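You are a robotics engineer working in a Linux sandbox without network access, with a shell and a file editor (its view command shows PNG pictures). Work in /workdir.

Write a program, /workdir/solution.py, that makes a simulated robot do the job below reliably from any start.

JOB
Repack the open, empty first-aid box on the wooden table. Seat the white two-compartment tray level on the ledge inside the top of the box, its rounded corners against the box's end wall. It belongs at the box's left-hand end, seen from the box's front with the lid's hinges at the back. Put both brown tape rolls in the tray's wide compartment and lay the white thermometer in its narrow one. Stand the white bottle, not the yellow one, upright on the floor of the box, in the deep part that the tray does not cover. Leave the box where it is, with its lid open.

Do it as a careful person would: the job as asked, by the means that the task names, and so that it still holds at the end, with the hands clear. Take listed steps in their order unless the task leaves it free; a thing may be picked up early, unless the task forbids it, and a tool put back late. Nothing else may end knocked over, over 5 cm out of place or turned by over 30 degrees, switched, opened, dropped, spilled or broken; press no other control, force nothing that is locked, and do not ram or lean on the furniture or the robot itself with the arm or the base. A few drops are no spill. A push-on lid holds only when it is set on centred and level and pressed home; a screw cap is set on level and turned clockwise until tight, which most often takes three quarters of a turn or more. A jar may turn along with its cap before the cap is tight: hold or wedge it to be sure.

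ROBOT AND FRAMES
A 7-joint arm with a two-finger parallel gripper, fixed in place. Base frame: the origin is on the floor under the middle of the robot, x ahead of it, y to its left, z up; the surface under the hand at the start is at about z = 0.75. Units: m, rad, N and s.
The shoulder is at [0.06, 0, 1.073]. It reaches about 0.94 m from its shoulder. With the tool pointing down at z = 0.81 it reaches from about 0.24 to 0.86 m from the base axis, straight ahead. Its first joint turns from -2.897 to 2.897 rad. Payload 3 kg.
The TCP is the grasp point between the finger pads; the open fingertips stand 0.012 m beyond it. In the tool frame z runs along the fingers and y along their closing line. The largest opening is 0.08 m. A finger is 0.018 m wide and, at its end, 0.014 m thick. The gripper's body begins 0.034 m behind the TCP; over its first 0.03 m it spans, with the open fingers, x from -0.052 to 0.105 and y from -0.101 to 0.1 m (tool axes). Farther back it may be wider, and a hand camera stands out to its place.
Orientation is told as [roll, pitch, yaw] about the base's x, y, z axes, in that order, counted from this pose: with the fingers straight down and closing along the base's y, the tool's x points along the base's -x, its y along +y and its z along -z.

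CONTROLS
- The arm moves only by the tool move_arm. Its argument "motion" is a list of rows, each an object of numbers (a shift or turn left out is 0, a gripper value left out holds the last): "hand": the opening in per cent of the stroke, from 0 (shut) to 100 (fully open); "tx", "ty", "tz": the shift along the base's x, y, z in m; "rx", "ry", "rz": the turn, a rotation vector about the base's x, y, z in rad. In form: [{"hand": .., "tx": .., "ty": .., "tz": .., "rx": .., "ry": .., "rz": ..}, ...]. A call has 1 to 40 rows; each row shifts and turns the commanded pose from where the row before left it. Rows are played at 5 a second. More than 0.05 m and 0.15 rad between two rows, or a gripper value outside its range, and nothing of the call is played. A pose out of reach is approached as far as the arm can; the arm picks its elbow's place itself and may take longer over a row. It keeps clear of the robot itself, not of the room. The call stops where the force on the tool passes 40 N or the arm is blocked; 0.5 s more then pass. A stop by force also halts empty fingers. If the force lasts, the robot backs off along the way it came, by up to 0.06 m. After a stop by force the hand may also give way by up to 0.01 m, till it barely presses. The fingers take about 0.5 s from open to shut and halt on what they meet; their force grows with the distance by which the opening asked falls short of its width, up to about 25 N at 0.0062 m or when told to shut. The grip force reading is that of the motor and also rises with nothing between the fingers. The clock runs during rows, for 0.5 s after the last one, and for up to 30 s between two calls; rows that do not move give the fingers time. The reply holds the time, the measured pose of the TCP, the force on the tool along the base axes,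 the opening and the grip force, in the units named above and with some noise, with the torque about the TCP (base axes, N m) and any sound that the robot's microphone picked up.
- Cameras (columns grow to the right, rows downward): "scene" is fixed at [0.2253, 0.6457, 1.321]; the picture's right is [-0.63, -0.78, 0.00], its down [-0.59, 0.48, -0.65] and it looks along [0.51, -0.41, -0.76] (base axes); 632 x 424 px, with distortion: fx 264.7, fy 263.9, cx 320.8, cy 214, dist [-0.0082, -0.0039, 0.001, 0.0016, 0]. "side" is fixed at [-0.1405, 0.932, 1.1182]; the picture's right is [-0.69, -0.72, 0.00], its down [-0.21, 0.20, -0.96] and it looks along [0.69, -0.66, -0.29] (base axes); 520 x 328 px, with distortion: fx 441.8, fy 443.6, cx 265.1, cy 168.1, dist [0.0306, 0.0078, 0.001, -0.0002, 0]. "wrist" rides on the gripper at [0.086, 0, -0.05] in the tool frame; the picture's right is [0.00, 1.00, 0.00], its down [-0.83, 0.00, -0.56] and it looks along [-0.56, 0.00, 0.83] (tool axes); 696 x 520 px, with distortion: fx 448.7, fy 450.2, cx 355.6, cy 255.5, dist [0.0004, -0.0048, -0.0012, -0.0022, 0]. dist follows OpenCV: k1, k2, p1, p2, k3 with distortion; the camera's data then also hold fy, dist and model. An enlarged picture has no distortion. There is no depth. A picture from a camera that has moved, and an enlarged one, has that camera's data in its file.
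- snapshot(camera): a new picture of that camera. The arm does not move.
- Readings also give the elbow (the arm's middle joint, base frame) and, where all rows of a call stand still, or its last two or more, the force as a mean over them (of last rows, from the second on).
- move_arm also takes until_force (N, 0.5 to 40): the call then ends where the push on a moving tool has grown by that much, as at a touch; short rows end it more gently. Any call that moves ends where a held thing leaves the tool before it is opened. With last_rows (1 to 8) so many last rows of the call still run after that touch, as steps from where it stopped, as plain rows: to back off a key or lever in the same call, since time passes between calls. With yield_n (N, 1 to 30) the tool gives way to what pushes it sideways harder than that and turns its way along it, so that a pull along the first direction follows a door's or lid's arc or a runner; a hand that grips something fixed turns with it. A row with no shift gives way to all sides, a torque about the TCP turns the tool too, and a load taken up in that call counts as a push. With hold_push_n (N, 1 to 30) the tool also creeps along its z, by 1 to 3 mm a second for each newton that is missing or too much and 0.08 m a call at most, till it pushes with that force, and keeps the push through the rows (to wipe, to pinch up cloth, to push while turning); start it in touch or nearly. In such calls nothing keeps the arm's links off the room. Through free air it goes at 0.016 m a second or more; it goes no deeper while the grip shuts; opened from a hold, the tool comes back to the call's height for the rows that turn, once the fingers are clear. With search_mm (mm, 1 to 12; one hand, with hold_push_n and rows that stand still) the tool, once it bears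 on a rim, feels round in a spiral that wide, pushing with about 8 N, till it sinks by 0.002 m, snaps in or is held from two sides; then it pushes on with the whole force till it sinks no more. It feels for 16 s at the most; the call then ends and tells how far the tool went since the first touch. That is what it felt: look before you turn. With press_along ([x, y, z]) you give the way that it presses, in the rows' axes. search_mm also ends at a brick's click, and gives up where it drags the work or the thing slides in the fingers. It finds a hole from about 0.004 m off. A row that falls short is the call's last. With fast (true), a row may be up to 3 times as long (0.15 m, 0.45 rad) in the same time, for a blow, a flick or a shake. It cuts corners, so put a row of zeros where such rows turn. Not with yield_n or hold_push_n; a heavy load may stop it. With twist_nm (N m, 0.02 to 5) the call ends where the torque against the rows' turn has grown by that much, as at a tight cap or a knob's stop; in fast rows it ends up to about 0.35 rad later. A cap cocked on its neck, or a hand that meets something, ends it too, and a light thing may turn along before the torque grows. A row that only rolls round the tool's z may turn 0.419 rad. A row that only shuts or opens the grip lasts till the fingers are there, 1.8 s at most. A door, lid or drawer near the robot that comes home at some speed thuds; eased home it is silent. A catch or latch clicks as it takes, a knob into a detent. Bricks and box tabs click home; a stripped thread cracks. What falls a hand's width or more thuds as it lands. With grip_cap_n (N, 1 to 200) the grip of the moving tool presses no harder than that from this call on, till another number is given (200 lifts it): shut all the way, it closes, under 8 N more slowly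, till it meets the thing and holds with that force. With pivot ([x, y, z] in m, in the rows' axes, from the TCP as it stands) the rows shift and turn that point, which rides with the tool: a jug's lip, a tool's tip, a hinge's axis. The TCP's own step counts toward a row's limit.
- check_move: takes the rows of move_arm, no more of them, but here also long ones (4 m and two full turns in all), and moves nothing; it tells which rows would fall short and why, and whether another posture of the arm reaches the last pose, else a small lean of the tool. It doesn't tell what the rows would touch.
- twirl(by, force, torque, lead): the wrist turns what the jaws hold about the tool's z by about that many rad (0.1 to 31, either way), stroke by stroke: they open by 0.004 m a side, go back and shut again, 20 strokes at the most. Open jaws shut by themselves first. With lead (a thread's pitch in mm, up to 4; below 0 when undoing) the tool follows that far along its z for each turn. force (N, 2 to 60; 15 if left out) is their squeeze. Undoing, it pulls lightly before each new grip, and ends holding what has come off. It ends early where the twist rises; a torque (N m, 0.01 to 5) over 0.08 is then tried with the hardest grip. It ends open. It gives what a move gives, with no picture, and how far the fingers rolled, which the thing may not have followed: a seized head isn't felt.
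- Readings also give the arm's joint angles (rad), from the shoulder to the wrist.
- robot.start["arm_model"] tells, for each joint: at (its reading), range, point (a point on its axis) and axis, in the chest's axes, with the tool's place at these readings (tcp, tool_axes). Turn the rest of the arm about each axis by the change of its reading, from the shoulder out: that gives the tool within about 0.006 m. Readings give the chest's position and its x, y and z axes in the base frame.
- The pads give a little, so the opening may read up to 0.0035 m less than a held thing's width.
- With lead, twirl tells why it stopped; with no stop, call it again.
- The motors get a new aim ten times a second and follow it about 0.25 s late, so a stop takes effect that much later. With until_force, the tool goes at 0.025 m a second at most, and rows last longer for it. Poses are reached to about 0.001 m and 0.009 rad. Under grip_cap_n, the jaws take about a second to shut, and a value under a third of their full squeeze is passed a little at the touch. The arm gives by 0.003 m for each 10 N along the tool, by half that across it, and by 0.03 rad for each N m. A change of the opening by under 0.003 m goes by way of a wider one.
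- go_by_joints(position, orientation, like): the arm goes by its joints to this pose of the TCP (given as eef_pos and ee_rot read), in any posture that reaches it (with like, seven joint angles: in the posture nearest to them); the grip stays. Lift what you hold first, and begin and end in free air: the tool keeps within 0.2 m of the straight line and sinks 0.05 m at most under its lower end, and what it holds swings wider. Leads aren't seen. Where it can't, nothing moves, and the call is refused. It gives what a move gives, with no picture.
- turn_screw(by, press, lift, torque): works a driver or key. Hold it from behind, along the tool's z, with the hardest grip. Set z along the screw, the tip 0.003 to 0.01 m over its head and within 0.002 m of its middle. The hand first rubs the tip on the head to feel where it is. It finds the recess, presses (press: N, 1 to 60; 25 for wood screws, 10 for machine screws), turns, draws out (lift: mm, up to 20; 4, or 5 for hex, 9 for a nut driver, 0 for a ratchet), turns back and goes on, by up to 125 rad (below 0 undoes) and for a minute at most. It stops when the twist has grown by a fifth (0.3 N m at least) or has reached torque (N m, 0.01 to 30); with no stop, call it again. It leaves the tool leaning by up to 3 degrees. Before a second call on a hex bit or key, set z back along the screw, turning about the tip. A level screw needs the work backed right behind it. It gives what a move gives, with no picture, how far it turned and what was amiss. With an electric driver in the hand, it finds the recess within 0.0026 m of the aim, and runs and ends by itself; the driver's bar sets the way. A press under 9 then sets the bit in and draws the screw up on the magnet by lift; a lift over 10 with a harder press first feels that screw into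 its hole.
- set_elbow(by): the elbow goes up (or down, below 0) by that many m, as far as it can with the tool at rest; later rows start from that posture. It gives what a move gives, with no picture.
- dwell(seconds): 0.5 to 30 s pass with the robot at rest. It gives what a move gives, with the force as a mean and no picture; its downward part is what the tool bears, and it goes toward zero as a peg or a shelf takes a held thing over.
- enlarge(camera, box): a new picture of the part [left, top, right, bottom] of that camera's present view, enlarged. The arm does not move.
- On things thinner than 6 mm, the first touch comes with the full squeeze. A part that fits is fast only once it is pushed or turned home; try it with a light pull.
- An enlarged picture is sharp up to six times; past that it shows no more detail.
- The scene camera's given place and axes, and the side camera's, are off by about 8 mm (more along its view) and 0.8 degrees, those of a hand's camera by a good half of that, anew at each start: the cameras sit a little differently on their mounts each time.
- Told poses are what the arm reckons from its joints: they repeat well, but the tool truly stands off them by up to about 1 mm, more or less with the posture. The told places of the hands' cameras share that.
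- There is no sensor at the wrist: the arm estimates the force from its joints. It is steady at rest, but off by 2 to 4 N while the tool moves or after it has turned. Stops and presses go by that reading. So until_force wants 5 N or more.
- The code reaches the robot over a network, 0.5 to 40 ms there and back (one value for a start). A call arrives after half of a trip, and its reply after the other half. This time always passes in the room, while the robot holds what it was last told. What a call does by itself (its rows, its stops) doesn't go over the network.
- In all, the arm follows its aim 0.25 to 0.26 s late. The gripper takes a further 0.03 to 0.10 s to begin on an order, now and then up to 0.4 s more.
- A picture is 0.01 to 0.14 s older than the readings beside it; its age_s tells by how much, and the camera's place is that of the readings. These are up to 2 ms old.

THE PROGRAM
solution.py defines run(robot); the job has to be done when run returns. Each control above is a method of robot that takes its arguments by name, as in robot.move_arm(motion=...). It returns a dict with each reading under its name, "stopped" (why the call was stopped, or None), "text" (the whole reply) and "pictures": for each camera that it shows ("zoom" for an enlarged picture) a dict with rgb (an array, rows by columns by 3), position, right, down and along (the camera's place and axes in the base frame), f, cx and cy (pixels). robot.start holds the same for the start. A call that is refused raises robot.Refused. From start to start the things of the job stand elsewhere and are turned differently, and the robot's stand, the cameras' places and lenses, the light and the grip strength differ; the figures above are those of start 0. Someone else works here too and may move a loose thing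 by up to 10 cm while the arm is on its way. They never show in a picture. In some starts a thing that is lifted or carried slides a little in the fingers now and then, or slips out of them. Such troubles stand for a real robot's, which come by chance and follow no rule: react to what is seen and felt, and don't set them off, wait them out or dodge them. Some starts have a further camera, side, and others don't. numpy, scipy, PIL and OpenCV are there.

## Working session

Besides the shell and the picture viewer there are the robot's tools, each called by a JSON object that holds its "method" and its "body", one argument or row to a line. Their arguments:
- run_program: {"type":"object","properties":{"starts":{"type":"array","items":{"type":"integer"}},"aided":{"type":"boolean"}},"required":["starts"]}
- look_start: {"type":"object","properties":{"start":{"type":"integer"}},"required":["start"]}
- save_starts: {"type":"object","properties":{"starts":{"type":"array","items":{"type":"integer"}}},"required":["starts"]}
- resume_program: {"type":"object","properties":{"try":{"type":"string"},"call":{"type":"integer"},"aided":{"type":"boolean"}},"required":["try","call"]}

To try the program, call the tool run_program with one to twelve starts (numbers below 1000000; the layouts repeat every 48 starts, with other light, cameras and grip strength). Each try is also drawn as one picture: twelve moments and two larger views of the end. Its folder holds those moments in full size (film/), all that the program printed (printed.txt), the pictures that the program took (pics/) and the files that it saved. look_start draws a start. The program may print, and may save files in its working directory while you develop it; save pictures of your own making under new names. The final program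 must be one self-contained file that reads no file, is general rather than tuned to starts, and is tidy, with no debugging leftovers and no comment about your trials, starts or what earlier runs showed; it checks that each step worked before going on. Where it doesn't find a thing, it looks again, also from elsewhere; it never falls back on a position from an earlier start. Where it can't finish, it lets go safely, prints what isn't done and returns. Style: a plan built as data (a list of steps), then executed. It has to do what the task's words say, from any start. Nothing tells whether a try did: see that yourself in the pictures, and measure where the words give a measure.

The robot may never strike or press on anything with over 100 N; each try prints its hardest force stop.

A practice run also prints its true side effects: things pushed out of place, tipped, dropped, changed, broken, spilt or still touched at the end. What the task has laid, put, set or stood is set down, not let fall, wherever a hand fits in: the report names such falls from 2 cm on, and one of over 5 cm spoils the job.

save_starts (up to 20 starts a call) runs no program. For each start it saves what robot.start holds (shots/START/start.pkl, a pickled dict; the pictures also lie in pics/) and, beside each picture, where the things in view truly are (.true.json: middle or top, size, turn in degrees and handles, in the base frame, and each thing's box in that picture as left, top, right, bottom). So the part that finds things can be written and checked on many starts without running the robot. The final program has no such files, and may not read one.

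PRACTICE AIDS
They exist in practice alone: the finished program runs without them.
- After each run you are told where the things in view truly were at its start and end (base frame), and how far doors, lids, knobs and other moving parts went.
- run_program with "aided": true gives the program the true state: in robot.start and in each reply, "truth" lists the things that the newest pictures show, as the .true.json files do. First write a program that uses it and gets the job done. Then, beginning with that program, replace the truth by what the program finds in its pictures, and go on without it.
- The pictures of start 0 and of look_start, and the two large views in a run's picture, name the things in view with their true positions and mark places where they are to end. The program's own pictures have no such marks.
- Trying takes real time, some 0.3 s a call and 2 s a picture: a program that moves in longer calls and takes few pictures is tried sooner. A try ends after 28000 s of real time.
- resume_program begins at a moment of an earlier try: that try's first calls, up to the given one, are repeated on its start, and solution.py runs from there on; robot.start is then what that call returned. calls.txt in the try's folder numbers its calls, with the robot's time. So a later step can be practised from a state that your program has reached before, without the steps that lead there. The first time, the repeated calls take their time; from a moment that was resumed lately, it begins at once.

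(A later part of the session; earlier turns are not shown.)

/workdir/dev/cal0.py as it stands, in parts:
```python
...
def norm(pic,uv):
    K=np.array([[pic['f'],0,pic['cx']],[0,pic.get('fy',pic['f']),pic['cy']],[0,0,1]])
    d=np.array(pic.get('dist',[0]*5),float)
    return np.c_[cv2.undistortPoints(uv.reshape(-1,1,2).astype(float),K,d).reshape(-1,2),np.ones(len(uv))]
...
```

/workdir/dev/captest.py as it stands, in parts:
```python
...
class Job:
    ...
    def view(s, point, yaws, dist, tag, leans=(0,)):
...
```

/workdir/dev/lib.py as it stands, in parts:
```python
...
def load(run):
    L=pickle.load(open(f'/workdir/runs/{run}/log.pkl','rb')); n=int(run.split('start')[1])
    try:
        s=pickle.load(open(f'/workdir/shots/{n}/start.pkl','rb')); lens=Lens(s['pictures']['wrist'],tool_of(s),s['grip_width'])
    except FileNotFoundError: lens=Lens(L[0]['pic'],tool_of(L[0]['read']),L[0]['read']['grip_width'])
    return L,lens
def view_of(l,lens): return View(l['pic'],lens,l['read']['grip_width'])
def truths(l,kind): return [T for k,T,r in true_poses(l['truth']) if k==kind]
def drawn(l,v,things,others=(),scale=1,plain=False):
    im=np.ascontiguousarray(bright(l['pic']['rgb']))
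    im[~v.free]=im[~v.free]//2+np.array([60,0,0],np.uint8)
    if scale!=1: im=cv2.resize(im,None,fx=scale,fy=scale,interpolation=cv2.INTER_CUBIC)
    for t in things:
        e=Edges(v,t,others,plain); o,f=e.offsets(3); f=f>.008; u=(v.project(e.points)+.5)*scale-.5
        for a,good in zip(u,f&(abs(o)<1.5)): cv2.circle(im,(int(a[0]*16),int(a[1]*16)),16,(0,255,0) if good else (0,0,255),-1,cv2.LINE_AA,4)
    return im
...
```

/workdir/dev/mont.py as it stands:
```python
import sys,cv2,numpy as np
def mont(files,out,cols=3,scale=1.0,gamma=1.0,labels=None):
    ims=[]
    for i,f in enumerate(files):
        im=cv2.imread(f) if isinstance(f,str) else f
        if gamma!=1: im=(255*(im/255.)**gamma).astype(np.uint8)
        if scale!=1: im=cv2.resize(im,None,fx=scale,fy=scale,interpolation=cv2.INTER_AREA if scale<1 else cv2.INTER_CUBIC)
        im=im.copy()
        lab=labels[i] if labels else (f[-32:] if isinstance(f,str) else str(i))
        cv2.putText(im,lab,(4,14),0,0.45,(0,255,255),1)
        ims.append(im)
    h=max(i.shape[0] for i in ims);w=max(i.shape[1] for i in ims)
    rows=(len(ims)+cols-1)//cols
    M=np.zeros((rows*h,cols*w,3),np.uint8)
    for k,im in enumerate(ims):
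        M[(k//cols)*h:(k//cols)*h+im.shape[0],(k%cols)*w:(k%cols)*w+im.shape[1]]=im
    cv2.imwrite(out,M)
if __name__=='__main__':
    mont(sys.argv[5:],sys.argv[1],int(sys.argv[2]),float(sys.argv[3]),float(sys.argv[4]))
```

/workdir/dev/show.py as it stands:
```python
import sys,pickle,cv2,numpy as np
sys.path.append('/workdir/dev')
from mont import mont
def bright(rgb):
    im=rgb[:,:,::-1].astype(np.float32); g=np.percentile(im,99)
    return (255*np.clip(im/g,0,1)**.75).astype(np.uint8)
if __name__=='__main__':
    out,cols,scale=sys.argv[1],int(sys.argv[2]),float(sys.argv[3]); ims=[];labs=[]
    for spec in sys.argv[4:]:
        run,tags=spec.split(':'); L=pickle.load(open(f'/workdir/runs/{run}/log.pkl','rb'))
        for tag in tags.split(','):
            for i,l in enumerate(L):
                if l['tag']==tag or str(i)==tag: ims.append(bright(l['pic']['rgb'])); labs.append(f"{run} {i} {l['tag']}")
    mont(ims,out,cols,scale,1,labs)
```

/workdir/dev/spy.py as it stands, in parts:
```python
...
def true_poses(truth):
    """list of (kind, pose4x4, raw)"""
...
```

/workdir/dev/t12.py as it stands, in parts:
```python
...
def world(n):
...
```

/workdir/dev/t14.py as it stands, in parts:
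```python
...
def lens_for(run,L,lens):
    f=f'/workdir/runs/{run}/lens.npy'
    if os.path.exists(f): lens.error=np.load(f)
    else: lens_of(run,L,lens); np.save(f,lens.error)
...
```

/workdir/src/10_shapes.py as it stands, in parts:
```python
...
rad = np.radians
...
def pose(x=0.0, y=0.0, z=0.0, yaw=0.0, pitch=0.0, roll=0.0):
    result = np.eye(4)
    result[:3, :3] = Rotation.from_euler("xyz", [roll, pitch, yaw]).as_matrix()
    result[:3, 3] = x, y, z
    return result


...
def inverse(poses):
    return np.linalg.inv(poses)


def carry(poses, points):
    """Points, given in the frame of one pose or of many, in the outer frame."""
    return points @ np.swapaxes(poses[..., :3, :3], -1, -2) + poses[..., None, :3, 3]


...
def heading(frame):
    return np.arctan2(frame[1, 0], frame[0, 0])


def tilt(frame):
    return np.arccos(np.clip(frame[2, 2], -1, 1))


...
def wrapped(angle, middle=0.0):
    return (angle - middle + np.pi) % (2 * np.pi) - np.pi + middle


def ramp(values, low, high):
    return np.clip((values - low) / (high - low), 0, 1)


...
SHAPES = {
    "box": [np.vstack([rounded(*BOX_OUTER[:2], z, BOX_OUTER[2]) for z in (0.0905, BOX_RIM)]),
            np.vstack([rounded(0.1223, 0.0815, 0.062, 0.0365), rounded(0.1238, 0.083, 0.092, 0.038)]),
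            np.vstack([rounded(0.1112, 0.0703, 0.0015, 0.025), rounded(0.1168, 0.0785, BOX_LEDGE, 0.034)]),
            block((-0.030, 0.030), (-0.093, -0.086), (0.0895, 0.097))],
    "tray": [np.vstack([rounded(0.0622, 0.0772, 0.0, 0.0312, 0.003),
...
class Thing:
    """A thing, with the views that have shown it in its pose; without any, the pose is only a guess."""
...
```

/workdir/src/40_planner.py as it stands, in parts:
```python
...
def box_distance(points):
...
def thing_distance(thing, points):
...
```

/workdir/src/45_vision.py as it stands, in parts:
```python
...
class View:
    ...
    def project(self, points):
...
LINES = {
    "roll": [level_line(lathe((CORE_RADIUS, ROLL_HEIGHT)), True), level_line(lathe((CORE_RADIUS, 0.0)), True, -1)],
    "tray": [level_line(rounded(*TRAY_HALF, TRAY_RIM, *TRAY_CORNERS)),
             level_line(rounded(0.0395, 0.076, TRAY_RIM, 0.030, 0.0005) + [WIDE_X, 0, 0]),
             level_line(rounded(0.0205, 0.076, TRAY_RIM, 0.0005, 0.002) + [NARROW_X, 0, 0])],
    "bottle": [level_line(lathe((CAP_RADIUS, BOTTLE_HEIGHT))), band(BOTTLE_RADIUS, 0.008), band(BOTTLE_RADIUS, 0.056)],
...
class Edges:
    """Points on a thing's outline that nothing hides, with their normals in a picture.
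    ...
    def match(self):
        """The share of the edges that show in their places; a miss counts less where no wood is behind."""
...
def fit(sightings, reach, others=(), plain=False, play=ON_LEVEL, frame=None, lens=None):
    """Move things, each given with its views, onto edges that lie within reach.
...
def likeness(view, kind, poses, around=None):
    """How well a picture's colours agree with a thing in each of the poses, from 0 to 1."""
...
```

```bash
cd /workdir && awk '/approach tray/{f=1} f' runs/018_start31/notes.txt | sed 's/  */ /g; s/; the commanded pose.*force=/ force=/' | cut -c1-170 | head -32; echo; awk '/set_down tray/{f=1} f' runs/018_start13/notes.txt | sed 's/  */ /g; s/; the commanded pose.*force=/ force=/' | cut -c1-200 | sed -n 10,34p; python3 - <<'PYEOF'
import pickle,numpy as np
np.set_printoptions(suppress=True,precision=3,linewidth=200)
for run,a,b in (('018_start13',80,95),):
    for m in pickle.load(open(f'runs/{run}/moves.pkl','rb')):
        r=m['read']
        if a<=m['call']<=b: print(m['call'],m['name'],r['t'],np.array(r['eef_pos']),np.degrees(r['ee_rot']).round(1),r['contact_force'],r['wrist_torque'],r['grip_width'],np.array(r['elbow']))
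PYEOF
```

```text
 46 97s p14 approach tray
 46 97s p14 best_move tray: grip [19. 0. 24.] z [-0. -0.1 -1. ] goal [77.6 24.3 81.4]
 49 100s p15 sight tray tray: True match 0.97 n 6 err [ 0.2 -0.3 0.5] yaw -0.5 tilt 0/0
 49 100s p15 best_move tray: grip [19. 0. 24.] z [-0. -0.1 -1. ] goal [77.6 24.3 81.4]
 49 100s p15 take tray
 54 104s p16 unmoved? match 0.00/0.58 shift 2.0 n 152 err [-49.2 -37.8 0.5] yaw -5.5 tilt 0/0
 54 104s p16 let_go tray
Setback: the tray has moved.
 56 107s p16 search tray
 59 109s p17 sight tray tray: True match 0.91 n 1 err [ 0.1 -1. 0.5] yaw -0.5 tilt 0/0
 59 109s p17 best_move tray: grip [19. 0. 24.] z [ 0. 0. -1.] goal [77.6 24.3 81.4]
 59 109s p17 look_into_box 
 62 113s p18 sight box box: True match 0.75 n 4 err [-0.2 -0.7 0. ] yaw -0.2 tilt 0/None
 62 113s p18 approach tray
 62 113s p18 best_move tray: grip [19. 0. 24.] z [ 0. 0. -1.] goal [77.6 24.3 81.4]
 65 116s p19 sight tray tray: True match 0.88 n 2 err [ 0.3 -1. 0.5] yaw -0.5 tilt 0/0
 65 116s p19 best_move tray: grip [19. 0. 24.] z [ 0. 0. -1.] goal [77.6 24.3 81.4]
 65 116s p19 take tray
 71 121s p20 unmoved? match 0.62/0.53 shift 0.6 n 150 err [ 0.3 -1. 0.5] yaw -0.5 tilt 0/0
 73 125s p20 feel_down : left 0.4 w 21.5
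 75 126s p21 unmoved? match 0.95/0.44 shift 0.6 n 36 err [ 0.3 -1. 0.5] yaw -0.5 tilt 0/0
 77 129s p21 set_down tray
 [call 83 t=135.6] stopped=stopped in row 6: the force on the tool changed by as much as was asked force=[-2.8, -0.7, 0.0] []
 [call 85 t=138.3] stopped=stopped in row 7: the force on the tool changed by as much as was asked force=[1.4, -0.5, 2.2] []
 [call 87 t=140.2] stopped=stopped in row 3: the force on the tool changed by as much as was asked force=[-0.6, -1.0, 2.1] []
 87 140s p21 feel_down : left 12.0 w 2.6
 89 143s p21 feel_down : left 0.4 w 2.6
 89 143s p21 let_go tray
 91 146s p21 look_into_box 
 94 149s p22 sight box box: True match 0.96 n 1 err [-0.5 -1.2 0. ] yaw 0.0 tilt 0/None
 94 149s p22 sight tray tray: False 
 94 149s p22 search tray

 64 128s p17 look_into_box 
 67 135s p18 sight box box: True match 0.77 n 4 err [0.1 0.5 0. ] yaw -0.1 tilt 0/None
 67 135s p18 approach tray
 67 135s p18 best_move tray: grip [19. 0. 24.] z [ 0. 0.2 -1. ] goal [69.7 54.4 81.4]
 70 138s p19 sight tray tray: True match 0.87 n 2 err [0.1 0.5 0.5] yaw 0.2 tilt 0/0
 70 138s p19 best_move tray: grip [19. 0. 24.] z [ 0. 0.2 -1. ] goal [69.7 54.4 81.4]
 70 138s p19 take tray
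 75 142s p20 unmoved? match 0.78/0.52 shift 1.0 n 155 err [0.1 0.5 0.5] yaw 0.2 tilt 0/0
 77 146s p20 feel_down : left -0.3 w 21.7
 79 147s p21 unmoved? match 0.97/0.43 shift 1.1 n 138 err [0.1 0.5 0.5] yaw 0.2 tilt 0/0
 81 150s p21 set_down tray
 [call 87 t=157.0] stopped=stopped in row 5: the force on the tool changed by as much as was asked force=[-0.3, 0.0, -0.6] []
 [call 89 t=159.4] stopped=stopped in row 5: the force on the tool changed by as much as was asked force=[-0.8, -0.9, 0.3] []
 [call 91 t=161.6] stopped=stopped in row 4: the force on the tool changed by as much as was asked force=[2.0, 0.9, 0.9] []
 92 162s p21 feel_down : left 18.3 w 2.4
 93 163s p21 put_back tray
 93 163s p21 set_down tray
 [call 94 t=166.1] stopped=stopped in row 11: the force on the tool passed its limit at 40 N (the readings are from after the stop) force=[0.3, 0.5, 0.5] []
 [call 95 t=167.2] stopped=stopped in row 2: the force on the tool changed by as much as was asked force=[-1.8, -1.8, -0.8] []
 [call 97 t=168.9] stopped=stopped in row 2: the force on the tool changed by as much as was asked force=[-2.5, 0.1, 1.0] []
 97 169s p21 feel_down : left 99.0 w 2.4
 97 169s p21 let_go tray
Setback: the tray met something on its way down.
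 99 172s p21 search tray
 102 174s p22 sight tray tray: False 
80 move_arm 148.3 [0.577 0.426 0.774] [  0.1 -12.   39. ] [-0.8, 0.1, 0.4] [-0.1, 0.02, -0.03] 0.0024 [0.289 0.154 1.247]
81 move_arm 150.2 [0.576 0.425 0.904] [  0.2 -11.9  38.9] [-0.7, -1.5, 0.1] [0.09, -0.05, -0.12] 0.0024 [0.245 0.119 1.314]
82 move_arm 152.3 [0.713 0.528 0.908] [  0.  -11.9  45.4] [-1.4, 2.1, 0.1] [-0.38, -0.11, -0.08] 0.0024 [0.318 0.192 1.132]
83 move_arm 153.2 [0.714 0.528 0.886] [  0.6 -12.7  45.4] [-0.5, -1.5, 3.8] [0.22, -0.16, -0.11] 0.0024 [0.32  0.19  1.127]
84 move_arm 154.1 [0.714 0.529 0.885] [  0.4 -12.5  45.4] [0.4, -1.4, 6.2] [0.53, -0.02, -0.1] 0.0024 [0.32  0.192 1.123]
85 move_arm 154.8 [0.712 0.527 0.88 ] [ -0.3 -11.3  46.4] [0.5, -2.6, 1.8] [0.11, 0.05, -0.08] 0.0024 [0.319 0.194 1.117]
86 move_arm 155.6 [0.712 0.529 0.881] [ -0.6 -11.7  46.3] [-1.6, 0.8, 1.6] [-0.12, -0.16, -0.01] 0.0024 [0.319 0.194 1.121]
87 move_arm 157.0 [0.712 0.53  0.872] [ -0.4 -12.1  46.2] [-0.3, 0.0, -0.6] [0.23, -0.03, -0.15] 0.0024 [0.319 0.194 1.117]
88 move_arm 157.8 [0.711 0.529 0.875] [ -0.4 -11.4  46.2] [0.7, -0.8, -1.4] [0.05, 0.2, 0.0] 0.0024 [0.319 0.194 1.118]
89 move_arm 159.4 [0.712 0.528 0.86 ] [ -0.3 -11.7  46.1] [-0.8, -0.9, 0.3] [0.28, -0.26, -0.03] 0.0024 [0.32  0.194 1.109]
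90 move_arm 160.1 [0.713 0.528 0.863] [ -0.2 -11.7  46. ] [-1.1, -1.1, 2.8] [0.09, -0.19, -0.07] 0.0024 [0.32  0.194 1.111]
91 move_arm 161.6 [0.713 0.528 0.854] [ -0.2 -11.4  46. ] [2.0, 0.9, 0.9] [0.01, 0.19, 0.19] 0.0024 [0.32  0.196 1.102]
92 move_arm 162.3 [0.712 0.528 0.857] [ -0.4 -11.4  46. ] [0.5, -0.3, -1.6] [0.04, 0.05, 0.2] 0.0024 [0.32  0.195 1.106]
93 move_arm 163.2 [0.711 0.527 0.901] [ -0.4 -11.3  46. ] [0.2, -0.8, -3.4] [0.18, 0.12, -0.05] 0.0024 [0.318 0.192 1.132]
94 move_arm 166.1 [0.577 0.425 0.873] [ -0.2 -12.1  38.9] [0.3, 0.5, 0.5] [0.0, 0.13, 0.0] 0.0024 [0.256 0.128 1.301]
95 move_arm 167.2 [0.578 0.425 0.873] [ -0.2 -12.1  39. ] [-1.8, -1.8, -0.8] [0.16, -0.24, 0.07] 0.0024 [0.256 0.128 1.3  ]
```

View /workdir/runs/018_start13/film.png

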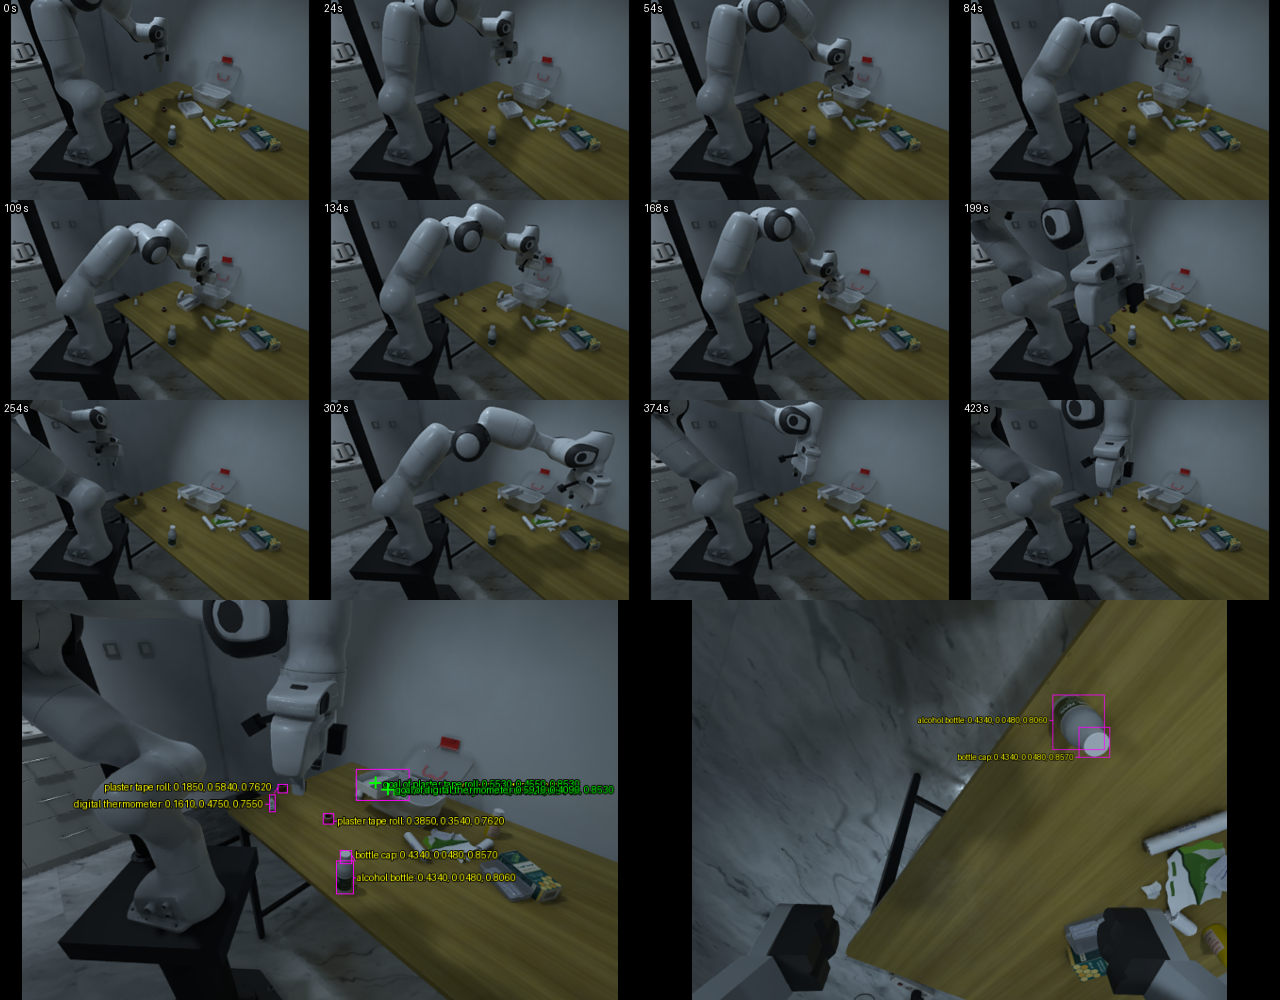

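```bash
cd /workdir && cat > dev/peek.py <<'PYEOF'
def run(robot):
    r = robot.snapshot(camera="wrist"); robot.snapshot(camera="scene")
    print(r["eef_pos"], r["ee_rot"], r["grip_width"], r["contact_force"])
    for t in r["truth"] if isinstance(r["truth"], list) else r["truth"]["things"]:
        if t["name"] in ("lift-out tray", "first-aid box ledge"): print({k: v for k, v in t.items() if k not in ("box", "size", "boxes")})
PYEOF
cp dev/peek.py solution.py; python3 - <<'PYEOF'
import pickle,numpy as np
np.set_printoptions(suppress=True,precision=3,linewidth=200)
for run,a,b in (('018_start31',75,90),):
    for m in pickle.load(open(f'runs/{run}/moves.pkl','rb')):
        r=m['read']
        if a<=m['call']<=b: print(m['call'],m['name'],r['t'],np.array(r['eef_pos']),np.degrees(r['ee_rot']).round(1),r['contact_force'],r['wrist_torque'],r['grip_width'])
PYEOF
```

```text
76 move_arm 127.0 [0.613 0.171 0.774] [ 0.3  0.  14.5] [0.1, 0.1, 2.3] [-0.12, -0.04, -0.14] 0.0026
77 move_arm 128.9 [0.613 0.171 0.904] [ 0.4  0.  14.4] [-0.4, 0.4, -0.6] [-0.13, 0.05, -0.1] 0.0026
78 move_arm 130.8 [0.777 0.219 0.909] [0.5 0.  0.8] [-0.4, 0.3, -0.2] [-0.19, -0.03, -0.2] 0.0026
79 move_arm 131.7 [0.776 0.22  0.884] [0.4 0.  0.8] [-0.8, 0.8, -1.7] [0.04, -0.09, -0.11] 0.0026
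80 move_arm 132.4 [0.777 0.219 0.882] [-0.1  0.2  0.8] [-0.6, 0.5, -1.6] [-0.06, 0.1, -0.17] 0.0026
81 move_arm 133.2 [0.776 0.219 0.883] [-0.2 -0.3  0.8] [-0.7, 0.7, -1.8] [-0.13, 0.1, -0.14] 0.0026
82 move_arm 133.9 [0.778 0.221 0.883] [0.4 0.  0.8] [-0.7, 1.5, -1.4] [-0.12, 0.16, -0.22] 0.0026
83 move_arm 135.6 [0.778 0.221 0.867] [ 0.5 -0.7  0.8] [-2.8, -0.7, 0.0] [0.07, -0.36, -0.06] 0.0026
84 move_arm 136.4 [0.777 0.22  0.869] [0.2 0.2 0.8] [-0.1, -0.5, -0.3] [0.03, -0.24, 0.07] 0.0026
85 move_arm 138.3 [0.778 0.219 0.849] [ 0.2 -0.1  0.8] [1.4, -0.5, 2.2] [0.16, 0.1, -0.03] 0.0026
86 move_arm 139.0 [0.777 0.22  0.851] [0.  0.4 0.9] [1.1, -0.5, 1.2] [0.17, 0.29, 0.1] 0.0026
87 move_arm 140.2 [0.777 0.22  0.848] [0.1 0.2 0.8] [-0.6, -1.0, 2.1] [0.14, -0.2, 0.05] 0.0026
88 move_arm 141.3 [0.777 0.225 0.85 ] [-0.1  0.1  0.8] [-1.5, -0.7, 1.3] [0.04, -0.4, 0.02] 0.0026
89 move_arm 143.2 [0.777 0.226 0.836] [-0.4  0.3  0.7] [-0.2, 0.0, -0.6] [0.07, 0.09, -0.07] 0.0026
90 move_arm 144.3 [0.777 0.226 0.836] [-0.4  0.3  0.7] [0.5, 0.1, -0.3] [0.1, 0.19, -0.02] 0.0092
```

{"method": "resume_program", "body": {
  "try": "018_start31",
  "call": 82,
  "aided": true
}}

```text
start 31: the program crashed; ended at 134 s after 2 calls; force stops 0; side effects: aid tray is still touched; picture: runs/019_start31/film.png
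truly, at the start (base frame, m): lift-out tray middle [0.56, 0.228, 0.766], turned -80.0 degrees; first-aid box ledge top [0.777, 0.244, 0.814], turned -89.0 degrees; plaster tape roll middle [0.556, 0.61, 0.762], turned -152.0 degrees; wide tray well top [0.557, 0.248, 0.753], turned -80.0 degrees; plaster tape roll middle [0.234, 0.293, 0.762], turned 90.0 degrees; digital thermometer middle [0.417, 0.594, 0.755], turned -11.0 degrees; narrow tray well top [0.567, 0.188, 0.753], turned -80.0 degrees; alcohol bottle middle [0.421, 0.296, 0.806], turned 178.0 degrees; bottle cap middle [0.421, 0.296, 0.857], turned 178.0 degrees; thermometer button middle [0.364, 0.604, 0.762], slid to -0.0 (shut 0.0, open 0.001); long gauze roll middle [0.669, 0.39, 0.763]
truly, at the end (base frame, m): lift-out tray middle [0.777, 0.24, 0.876], turned -89.0 degrees; first-aid box ledge top [0.76, 0.244, 0.814], turned -90.0 degrees; plaster tape roll middle [0.556, 0.61, 0.762], turned -152.0 degrees; wide tray well top [0.777, 0.26, 0.863], turned -89.0 degrees; plaster tape roll middle [0.234, 0.293, 0.762], turned 90.0 degrees; digital thermometer middle [0.417, 0.594, 0.755], turned -11.0 degrees; narrow tray well top [0.778, 0.2, 0.862], turned -89.0 degrees; alcohol bottle middle [0.421, 0.296, 0.806], turned 178.0 degrees; first-aid box middle [0.763, 0.189, 0.802], turned -90.0 degrees; red carry handle middle [0.924, 0.189, 0.891], turned to 0.2 degrees (shut 0.0, open 90.0); first-aid box lid middle [0.922, 0.189, 0.924], turned to 115.8 degrees (shut 0.0, open 90.0); short gauze roll middle [0.702, 0.342, 0.764]; paper scrap middle [0.737, 0.054, 0.753], its own corners [[0.738, 0.077, 0.751], [0.717, 0.049, 0.751], [0.735, 0.032, 0.753], [0.754, 0.059, 0.75]], 100%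 lying open; red latch middle [0.955, 0.189, 1.034], turned to 71.4 degrees (shut 0.0, open 70.0); long gauze roll middle [0.669, 0.39, 0.763]; torn paper sleeve middle [0.641, 0.014, 0.754], its own corners [[0.612, 0.038, 0.754], [0.63, -0.018, 0.759], [0.674, -0.008, 0.765], [0.654, 0.048, 0.76]], 100% lying open
truly, parts that move: thermometer button slides from 0 (shut) to 1 (open) mm: -0 at the start, -0 to -0 on the way, -0 at the end; clear case lid turns from 0 (shut) to 95 (open) degrees: -0 at the start, -0 to -0 on the way, -0 at the end; red latch turns from 0 (shut) to 70 (open) degrees: 70.7 at the start, 70.7 to 71.4 on the way, 71.4 at the end; first-aid box lid turns from 0 (shut) to 90 (open) degrees: 107.7 at the start, 107.7 to 115.8 on the way, 115.8 at the end; red carry handle turns from 0 (shut) to 90 (open) degrees: 0.3 at the start, 0.2 to 0.3 on the way, 0.2 at the end
Traceback (most recent call last):
  File "solution.py", line 3, in run
    print(r["eef_pos"], r["ee_rot"], r["grip_width"], r["contact_force"])
          ~^^^^^^^^^^^
KeyError: 'eef_pos'
```

{"method": "resume_program", "body": {
  "try": "018_start13",
  "call": 82,
  "aided": true
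}}

```text
start 13: the program crashed; ended at 152 s after 2 calls; force stops 0; side effects: aid tray is still touched; picture: runs/020_start13/film.png
truly, at the start (base frame, m): lift-out tray middle [0.57, 0.359, 0.766], turned -160.0 degrees; first-aid box ledge top [0.695, 0.545, 0.814], turned -44.0 degrees; plaster tape roll middle [0.185, 0.584, 0.762], turned -74.0 degrees; wide tray well top [0.589, 0.366, 0.753], turned -160.0 degrees; plaster tape roll middle [0.385, 0.354, 0.762], turned -1.0 degrees; digital thermometer middle [0.161, 0.475, 0.755], turned 102.0 degrees; narrow tray well top [0.532, 0.346, 0.753], turned -160.0 degrees; alcohol bottle middle [0.434, 0.048, 0.806], turned -107.0 degrees; long gauze roll middle [0.515, 0.572, 0.763]; short gauze roll middle [0.572, 0.562, 0.764]; bottle cap middle [0.434, 0.048, 0.857], turned -107.0 degrees
truly, at the end (base frame, m): lift-out tray middle [0.7, 0.541, 0.9], turned -45.0 degrees; first-aid box ledge top [0.667, 0.514, 0.814], turned -45.0 degrees; plaster tape roll middle [0.185, 0.584, 0.762], turned -74.0 degrees; wide tray well top [0.686, 0.555, 0.887], turned -45.0 degrees; plaster tape roll middle [0.385, 0.354, 0.762], turned -1.0 degrees; digital thermometer middle [0.161, 0.475, 0.755], turned 102.0 degrees; narrow tray well top [0.728, 0.513, 0.887], turned -45.0 degrees; alcohol bottle middle [0.434, 0.048, 0.806], turned -107.0 degrees; first-aid box well top [0.745, 0.435, 0.753], turned -45.0 degrees; first-aid box middle [0.707, 0.477, 0.802], turned -45.0 degrees; red carry handle middle [0.826, 0.595, 0.878], turned to 0.1 degrees (shut 0.0, open 90.0); first-aid box lid middle [0.828, 0.598, 0.91], turned to 126.1 degrees (shut 0.0, open 90.0); short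 gauze roll middle [0.572, 0.562, 0.764]; red latch middle [0.862, 0.631, 1.014], turned to 59.0 degrees (shut 0.0, open 70.0); paper scrap middle [0.801, 0.382, 0.753], its own corners [[0.786, 0.399, 0.751], [0.791, 0.365, 0.751], [0.815, 0.366, 0.753], [0.81, 0.398, 0.75]], 100% lying open; long gauze roll middle [0.515, 0.572, 0.763]
truly, parts that move: red latch turns from 0 (shut) to 70 (open) degrees: 70.7 at the start, 59 to 70.7 on the way, 59 at the end; first-aid box lid turns from 0 (shut) to 90 (open) degrees: 107.7 at the start, 107.7 to 126.1 on the way, 126.1 at the end; red carry handle turns from 0 (shut) to 90 (open) degrees: 0.3 at the start, 0.1 to 0.3 on the way, 0.1 at the end
Traceback (most recent call last):
  File "solution.py", line 3, in run
    print(r["eef_pos"], r["ee_rot"], r["grip_width"], r["contact_force"])
          ~^^^^^^^^^^^
KeyError: 'eef_pos'
```

```bash
cd /workdir && python3 - <<'PYEOF'
import sys; sys.path.append('/workdir/dev')
from lib import *
ims=[];labs=[]
for run,idx in (('018_start31',(18,19,20)),('018_start13',(18,19,20))):
    L,lens=load(run)
    for i in idx:
        l=L[i]; b=truths(l,'box'); t=truths(l,'tray')
        if b: B=b[0]
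        print(run,i,l['tag'],[x[:3,3].round(3).tolist() for x in b], 'gap to the rim prism mm', t and round(1000*box_distance(carry(inverse(B)@t[0],np.vstack(SHAPES['tray']))).min(),1))
    ims.append(bright(L[idx[0]]['pic']['rgb'])); labs.append(run)
for d in ('019_start31','020_start13'):
    for f in sorted(glob.glob(f'/workdir/runs/{d}/pics/*wrist.png'))[-1:]: ims.append(bright(cv2.imread(f)[:,:,::-1])); labs.append(d)
mont(ims,'/workdir/view/a.png',2,.8,1,labs)
PYEOF
```

```text
018_start31 18 approach tray [[0.778, 0.189, 0.75]] gap to the rim prism mm -9.2
018_start31 19 take tray [[0.778, 0.189, 0.75]] gap to the rim prism mm -9.2
018_start31 20 take tray [[0.778, 0.189, 0.75]] gap to the rim prism mm -9.2
018_start13 18 approach tray [[0.735, 0.507, 0.75]] gap to the rim prism mm -1.0
018_start13 19 take tray [[0.735, 0.507, 0.75]] gap to the rim prism mm -1.0
018_start13 20 take tray [[0.735, 0.507, 0.75]] gap to the rim prism mm -1.0
```

View /workdir/view/a.png

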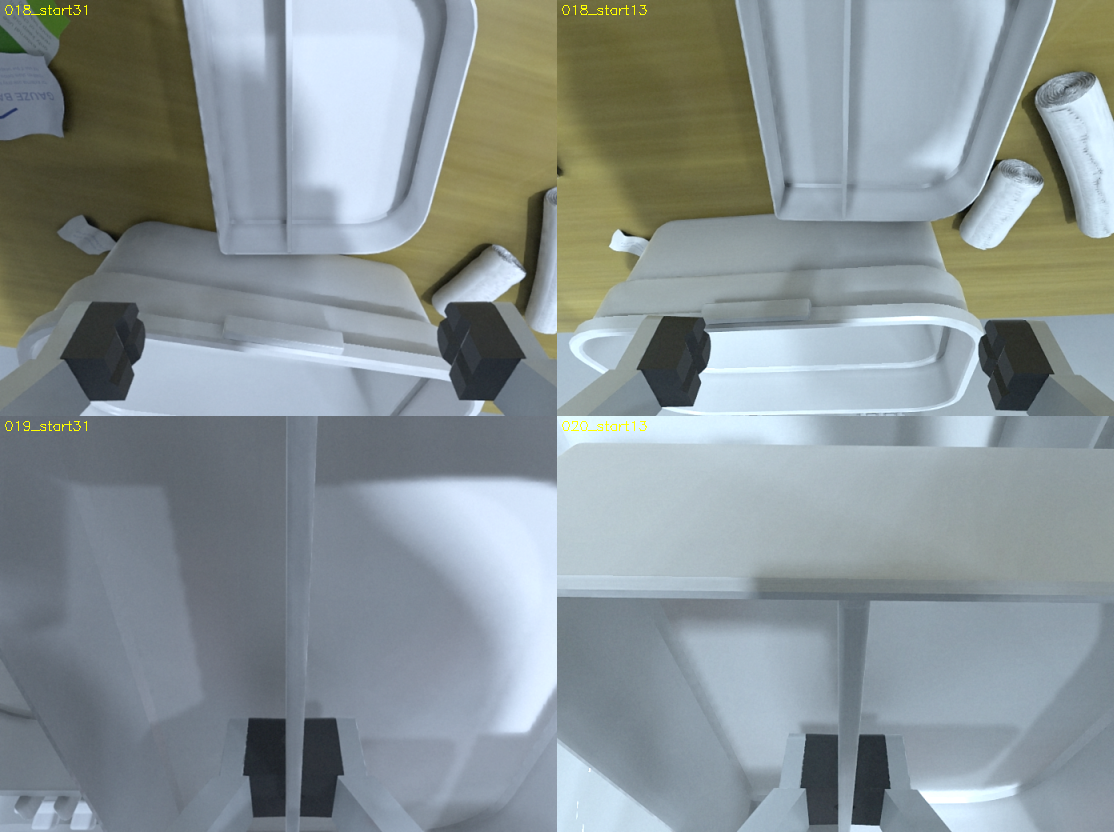

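```bash
cd /workdir && printf 'def run(robot):\n    robot.snapshot(camera="scene")\n' > solution.py; grep -h "sight tray tray" runs/018_start{8,31}/notes.txt | head -12 | cut -c1-60; python3 dev/show.py view/a.png 4 0.52 018_start26:13,17 018_start28:14,15 018_start34:17,18 018_start35:14,15 018_start8:16,17 018_start31:22,23
```

```text
  46    98s p14   sight tray tray: True match 0.91 n 6 err [
  65   121s p17  sight tray tray: False 
  68   126s p18  sight tray tray: False 
  90   157s p24  sight tray tray: False 
  93   160s p25  sight tray tray: False 
  96   166s p26  sight tray tray: False 
 113   189s p31  sight tray tray: False 
 116   192s p32  sight tray tray: False 
 119   198s p33  sight tray tray: False 
 136   223s p38  sight tray tray: False 
 139   226s p39  sight tray tray: False 
 142   231s p40  sight tray tray: False 
```

View /workdir/view/a.png

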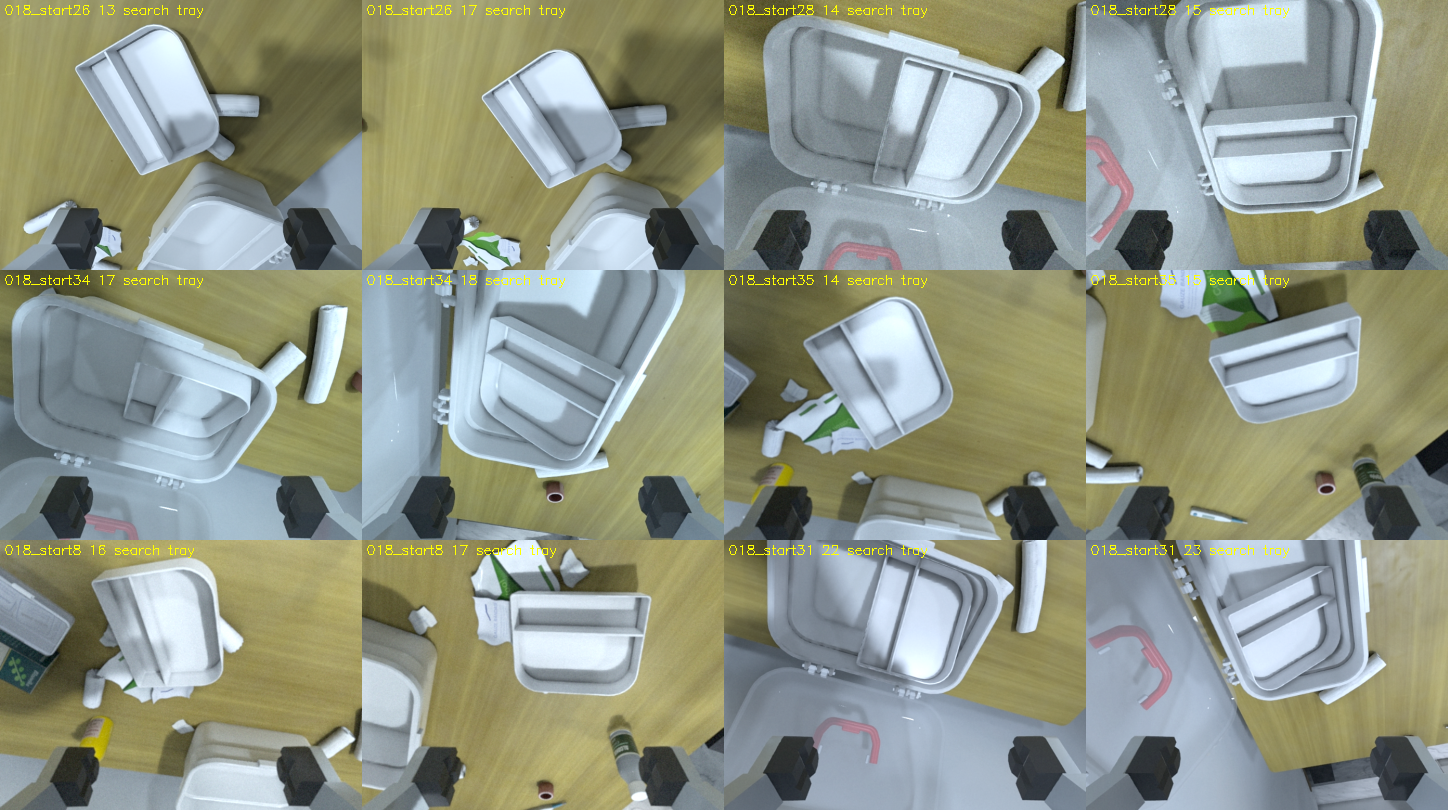

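{"method": "resume_program", "body": {
  "try": "018_start31",
  "call": 77
}}

```text
start 31: the program ran to its end; ended at 129 s after 1 calls; force stops 0; side effects: aid tray is still touched; picture: runs/021_start31/film.png
truly, at the start (base frame, m): lift-out tray middle [0.56, 0.228, 0.766], turned -80.0 degrees; first-aid box ledge top [0.777, 0.244, 0.814], turned -89.0 degrees; plaster tape roll middle [0.556, 0.61, 0.762], turned -152.0 degrees; wide tray well top [0.557, 0.248, 0.753], turned -80.0 degrees; plaster tape roll middle [0.234, 0.293, 0.762], turned 90.0 degrees; digital thermometer middle [0.417, 0.594, 0.755], turned -11.0 degrees; narrow tray well top [0.567, 0.188, 0.753], turned -80.0 degrees; alcohol bottle middle [0.421, 0.296, 0.806], turned 178.0 degrees; bottle cap middle [0.421, 0.296, 0.857], turned 178.0 degrees; thermometer button middle [0.364, 0.604, 0.762], slid to -0.0 (shut 0.0, open 0.001); long gauze roll middle [0.669, 0.39, 0.763]
truly, at the end (base frame, m): lift-out tray middle [0.609, 0.189, 0.897], turned -76.0 degrees; first-aid box ledge top [0.76, 0.244, 0.814], turned -90.0 degrees; plaster tape roll middle [0.556, 0.61, 0.762], turned -152.0 degrees; wide tray well top [0.604, 0.209, 0.884], turned -76.0 degrees; plaster tape roll middle [0.234, 0.293, 0.762], turned 90.0 degrees; digital thermometer middle [0.417, 0.594, 0.755], turned -11.0 degrees; narrow tray well top [0.619, 0.15, 0.883], turned -76.0 degrees; alcohol bottle middle [0.421, 0.296, 0.806], turned 178.0 degrees; first-aid box middle [0.763, 0.189, 0.802], turned -90.0 degrees; torn paper sleeve middle [0.641, 0.014, 0.754], its own corners [[0.612, 0.038, 0.754], [0.63, -0.018, 0.759], [0.674, -0.008, 0.765], [0.654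, 0.048, 0.76]], 100% lying open; long wrapped bandage middle [0.517, 0.034, 0.762]; paper scrap middle [0.737, 0.054, 0.753], its own corners [[0.738, 0.077, 0.751], [0.717, 0.049, 0.751], [0.735, 0.032, 0.753], [0.754, 0.059, 0.75]], 100% lying open; bottle cap middle [0.421, 0.296, 0.857], turned 178.0 degrees; short gauze roll middle [0.702, 0.342, 0.764]; torn foil wrapper middle [0.612, -0.019, 0.753], its own corners [[0.592, 0.051, 0.75], [0.531, -0.009, 0.762], [0.636, -0.099, 0.77], [0.684, -0.028, 0.759]], 100% lying open; long gauze roll middle [0.669, 0.39, 0.763]
truly, parts that move: thermometer button slides from 0 (shut) to 1 (open) mm: -0 at the start, -0 to -0 on the way, -0 at the end; clear case lid turns from 0 (shut) to 95 (open) degrees: -0 at the start, -0 to -0 on the way, -0 at the end; red latch turns from 0 (shut) to 70 (open) degrees: 70.7 at the start, 70.7 to 70.7 on the way, 70.7 at the end; first-aid box lid turns from 0 (shut) to 90 (open) degrees: 107.7 at the start, 107.7 to 107.7 on the way, 107.7 at the end; red carry handle turns from 0 (shut) to 90 (open) degrees: 0.3 at the start, 0.3 to 0.3 on the way, 0.3 at the end
```

```bash
cd /workdir/dev && cat > t16b.py <<'PYEOF'
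from t12 import *
out=[]
for n in range(36):
    arm,things=world(n)
    if 'tray' not in things or 'box' not in things: continue
    out.append((n,{k[:4]:round(1000*thing_distance(things['box'],t.points).min()) for k,t in things.items() if k!='box' and thing_distance(things['box'],t.points).min()<.06}))
print(out)
PYEOF
python3 t16b.py
```

```text
[(0, {}), (1, {}), (2, {'tray': 12}), (3, {'tray': 33}), (4, {'tray': 37}), (5, {}), (6, {}), (7, {}), (8, {'tray': 47}), (9, {'tray': 42}), (10, {'tray': 29}), (11, {}), (12, {}), (13, {'tray': 48}), (14, {}), (15, {}), (16, {'tray': 46}), (17, {'tray': 55}), (18, {'tray': 59}), (19, {'tray': 37}), (20, {}), (21, {'tray': 49}), (22, {'tray': 18}), (24, {}), (25, {}), (26, {}), (27, {}), (28, {}), (29, {}), (30, {'tray': 14}), (31, {'tray': 37}), (32, {}), (33, {'tray': 33}), (34, {'tray': 52}), (35, {'tray': 46})]
```

```bash
cd /workdir && head -3 solution.py && grep -n "def take" -A16 src/60_handling.py && grep -n "parked" src/*.py && cat dev/t8.py | head -30
```

```text
def run(robot):
    robot.snapshot(camera="scene")
42:def take(scene, thing, move, match):
43-    arm, grip = scene.arm, move.start @ move.grip
44-    arm.settle(shifted(grip, z=NEAR))
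45-    check_unmoved(scene, thing, 0.6 * match)
46-    arm.grip(move.grips.opening)
47-    if arm.feel_down(grip) > 0.003:
48-        raise Setback(f"the fingers met something at the {thing.kind}")
49-    check_unmoved(scene, thing, 0.5 * match)
50-    arm.grip(0.0, rows=2)
51-    if not holds(arm, move.grips):
52-        raise Setback(f"the fingers missed the {thing.kind}")
53-    arm.go(shifted(grip, z=RISES[thing.kind][0]), row_shift=0.02)
54-
55-
56-def set_down(scene, thing, move, goal):
57-    """Carry the held thing to a pose and lower it till it rests; the tray then slides to the box's end wall."""
58-    arm, end = scene.arm, goal @ move.grip
src/10_shapes.py:168:    parked: bool = False
src/40_planner.py:236:        return tray_grips(any_wall=parking, off_centre=thing.parked)
src/60_handling.py:135:            scene.things[key].parked = True
from lib import *
import re
def lens_of(run,L,lens):
    views=[view_of(l,lens) for l in L if l['tag'].startswith('calibrate')]
    l=[l for l in L if l['tag'].startswith('calibrate')][0]
    tray=Thing('tray',truths(l,'tray')[0]); tray.pose[2,3]=.75
    fit([(tray,views+[view_of(l,lens) for l in L if l['tag'].startswith('survey')])],.018,lens=lens)
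if __name__=='__main__':
    ims=[]
    for run in ['011_start13','011_start8']:
        L,lens=load(run); lens_of(run,L,lens)
        for l in [l for l in L if l['tag'].startswith('look_into')][:2]:
            v=view_of(l,lens); box=Thing('box',truths(l,'box')[0]); fit([(box,[v])],.005); print(err(box,truths(l,'box')[0]),Edges(v,box).match())
            ims.append(drawn(l,v,[box]))
    mont(ims,'view/a.png',2,1)
```

```bash
cd /workdir/dev && cat > t18.py <<'PYEOF'
from t14 import *
ASKEW = np.array([0.02, 0.02, 0.02, 0.3, 0.3, 0.3])
DIRECTIONS = 8

def line_map(view, blur):
    """For each of some directions, how near each pixel lies to an edge that runs that way."""
    dy, dx = np.gradient(view.light)
    angle = np.pi * np.arange(DIRECTIONS) / DIRECTIONS
    maps = []
    for a in angle:
        across, along = abs(dy * np.cos(a) - dx * np.sin(a)), abs(dx * np.cos(a) + dy * np.sin(a))
        edge = ramp(cv2.GaussianBlur(across - 1.5 * along, (0, 0), 1.0), 0.001, 0.012) * view.free
        maps.append(cv2.GaussianBlur(cv2.dilate(edge.astype(np.float32), np.ones((blur, blur))), (0, 0), blur / 2))
    return np.array(maps)

def resampled(corners, count):
    corners = np.vstack([corners, corners[:1]])
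    run = np.r_[0, np.cumsum(np.linalg.norm(np.diff(corners, axis=0), axis=1))]
    return np.stack([np.interp(np.linspace(0, run[-1], count, endpoint=False), run, axis) for axis in corners.T], 1)

RIMS = np.array([resampled(line[0], 28) for line in LINES['tray'][1:]])

def rim_match(view, maps, poses):
    pixels = view.project(carry(poses, RIMS.reshape(-1, 3))).reshape(len(poses), *RIMS.shape[:2], 2)
    ahead = np.roll(pixels, -1, 2) - pixels
    middle = pixels + ahead / 2
    direction = np.round(np.arctan2(ahead[..., 1], ahead[..., 0]) / np.pi * DIRECTIONS).astype(int) % DIRECTIONS
    columns = np.clip(middle[..., 0] + .5, 0, maps.shape[2] - 1).astype(int); rows = np.clip(middle[..., 1] + .5, 0, maps.shape[1] - 1).astype(int)
    return maps[direction, rows, columns].mean((1, 2))

def jitter(poses, spread, rng):
    v = rng.normal(size=(len(poses), 6)) * spread
    out = poses.copy(); out[:, :3, :3] = Rotation.from_rotvec(v[:, 3:]).as_matrix() @ poses[:, :3, :3]; out[:, :3, 3] += v[:, :3]
    return out

def find_askew(views, guess, others, seed=0, N=40000):
    rng = np.random.default_rng(seed)
    poses = jitter(np.repeat(guess[None], N, 0), [.035, .035, .03, .3, .3, .35], rng)
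    for blur, keep, spread in ((11, 400, 1), (9, 200, .7), (7, 100, .5), (5, 60, .3), (3, 30, .15), (3, 8, 0)):
        maps = [line_map(v, blur) for v in views]
        scores = np.concatenate([np.prod([rim_match(v, m, c) * likeness(v, 'tray', c) for v, m in zip(views, maps)], 0) for c in np.array_split(poses, len(poses) // 2000 + 1)])
        best = poses[np.argsort(-scores)[:keep]]
        poses = np.vstack([best, jitter(np.repeat(best, 8000 // keep, 0), spread * np.array([.008, .008, .008, .12, .12, .12]), rng)])
    t = Thing('tray', best[0], views)
    fit([(t, views)], .004, others, True, ASKEW)
    return t, scores.max()

if __name__=='__main__':
  ims=[];labs=[]
  for run,idx in (('018_start26',(17,18)),('018_start28',(14,15)),('018_start34',(17,18)),('018_start35',(14,15)),('018_start8',(16,17)),('018_start31',(22,23))):
    L,lens=load(run); lens_for(run,L,lens); views=[view_of(L[i],lens) for i in idx]
    r=[r for k,T,r in true_poses(L[idx[0]]['truth']) if k=='tray'][0]
    B=[T for l in L[:idx[1]+1] for T in truths(l,'box')][-1]; box=Thing('box',B)
    for seed in range(3):
        rng=np.random.default_rng(seed+10); c=np.array(r['centre'])[:2]+rng.normal(size=2)*.025
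        guess=pose(*c,.79,rad(r['yaw']+rng.normal()*12)); t0=time.time()
        t,s=find_askew(views,guess,[box],seed)
        print(run,'err',(t.middle-r['centre'])*1000,'yaw %.1f tilt %.0f/%s score %.2f'%(np.degrees(wrapped(heading(t.pose)-rad(r['yaw']))),np.degrees(tilt(t.pose)),r['tilt'],s),[round(float(Edges(v,t,[box],True).match()),2) for v in views],'%.1fs'%(time.time()-t0))
    ims+=[drawn(L[i],v,[t],[box],plain=True) for i,v in zip(idx,views)]
  mont(ims,'/workdir/view/a.png',4,.52)
PYEOF
python3 t18.py
```

```text
018_start26 err [ 1.8 -0.3 -0.1] yaw -0.6 tilt 13/13 score 0.90 [0.7, 0.77] 1.7s
018_start26 err [ 1.8 -0.3 -0.1] yaw -0.6 tilt 13/13 score 0.90 [0.7, 0.77] 1.5s
018_start26 err [ 1.8 -0.3 -0.1] yaw -0.6 tilt 13/13 score 0.90 [0.7, 0.77] 1.6s
018_start28 err [-0.2 -0.5  0.5] yaw -0.5 tilt 1/0 score 0.88 [0.8, 0.75] 1.5s
018_start28 err [-0.2 -0.5  0.5] yaw -0.5 tilt 1/0 score 0.88 [0.8, 0.75] 1.5s
018_start28 err [-0.3 -0.3 -0.2] yaw -0.4 tilt 0/0 score 0.88 [0.77, 0.76] 1.6s
018_start34 err [-0.4  0.5  0.6] yaw -0.2 tilt 31/31 score 0.93 [0.78, 0.78] 1.5s
018_start34 err [-0.4  0.5  0.6] yaw -0.1 tilt 31/31 score 0.94 [0.78, 0.78] 1.5s
018_start34 err [-0.4  0.5  0.6] yaw -0.1 tilt 31/31 score 0.93 [0.78, 0.78] 1.5s
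018_start35 err [ 0.3 -0.5 -0.2] yaw 0.3 tilt 15/15 score 0.98 [0.77, 0.79] 1.7s
018_start35 err [ 0.3 -0.5 -0.1] yaw 0.3 tilt 15/15 score 0.98 [0.76, 0.8] 1.6s
018_start35 err [ 0.3 -0.5 -0.1] yaw 0.3 tilt 15/15 score 0.98 [0.77, 0.8] 1.5s
018_start8 err [-0.7  0.2  0.2] yaw -0.1 tilt 12/11 score 0.96 [0.79, 0.72] 1.6s
018_start8 err [-0.7  0.2  0.2] yaw -0.1 tilt 12/11 score 0.96 [0.79, 0.72] 1.5s
018_start8 err [-0.7  0.2  0.2] yaw -0.1 tilt 12/11 score 0.96 [0.79, 0.73] 1.6s
018_start31 err [-0.1  0.7 -0.2] yaw 0.1 tilt 31/31 score 0.96 [0.71, 0.68] 1.5s
018_start31 err [-0.1  0.7 -0.2] yaw 0.1 tilt 31/31 score 0.96 [0.71, 0.68] 1.5s
018_start31 err [-0.1  0.7 -0.2] yaw 0.1 tilt 31/31 score 0.97 [0.71, 0.68] 1.6s
```

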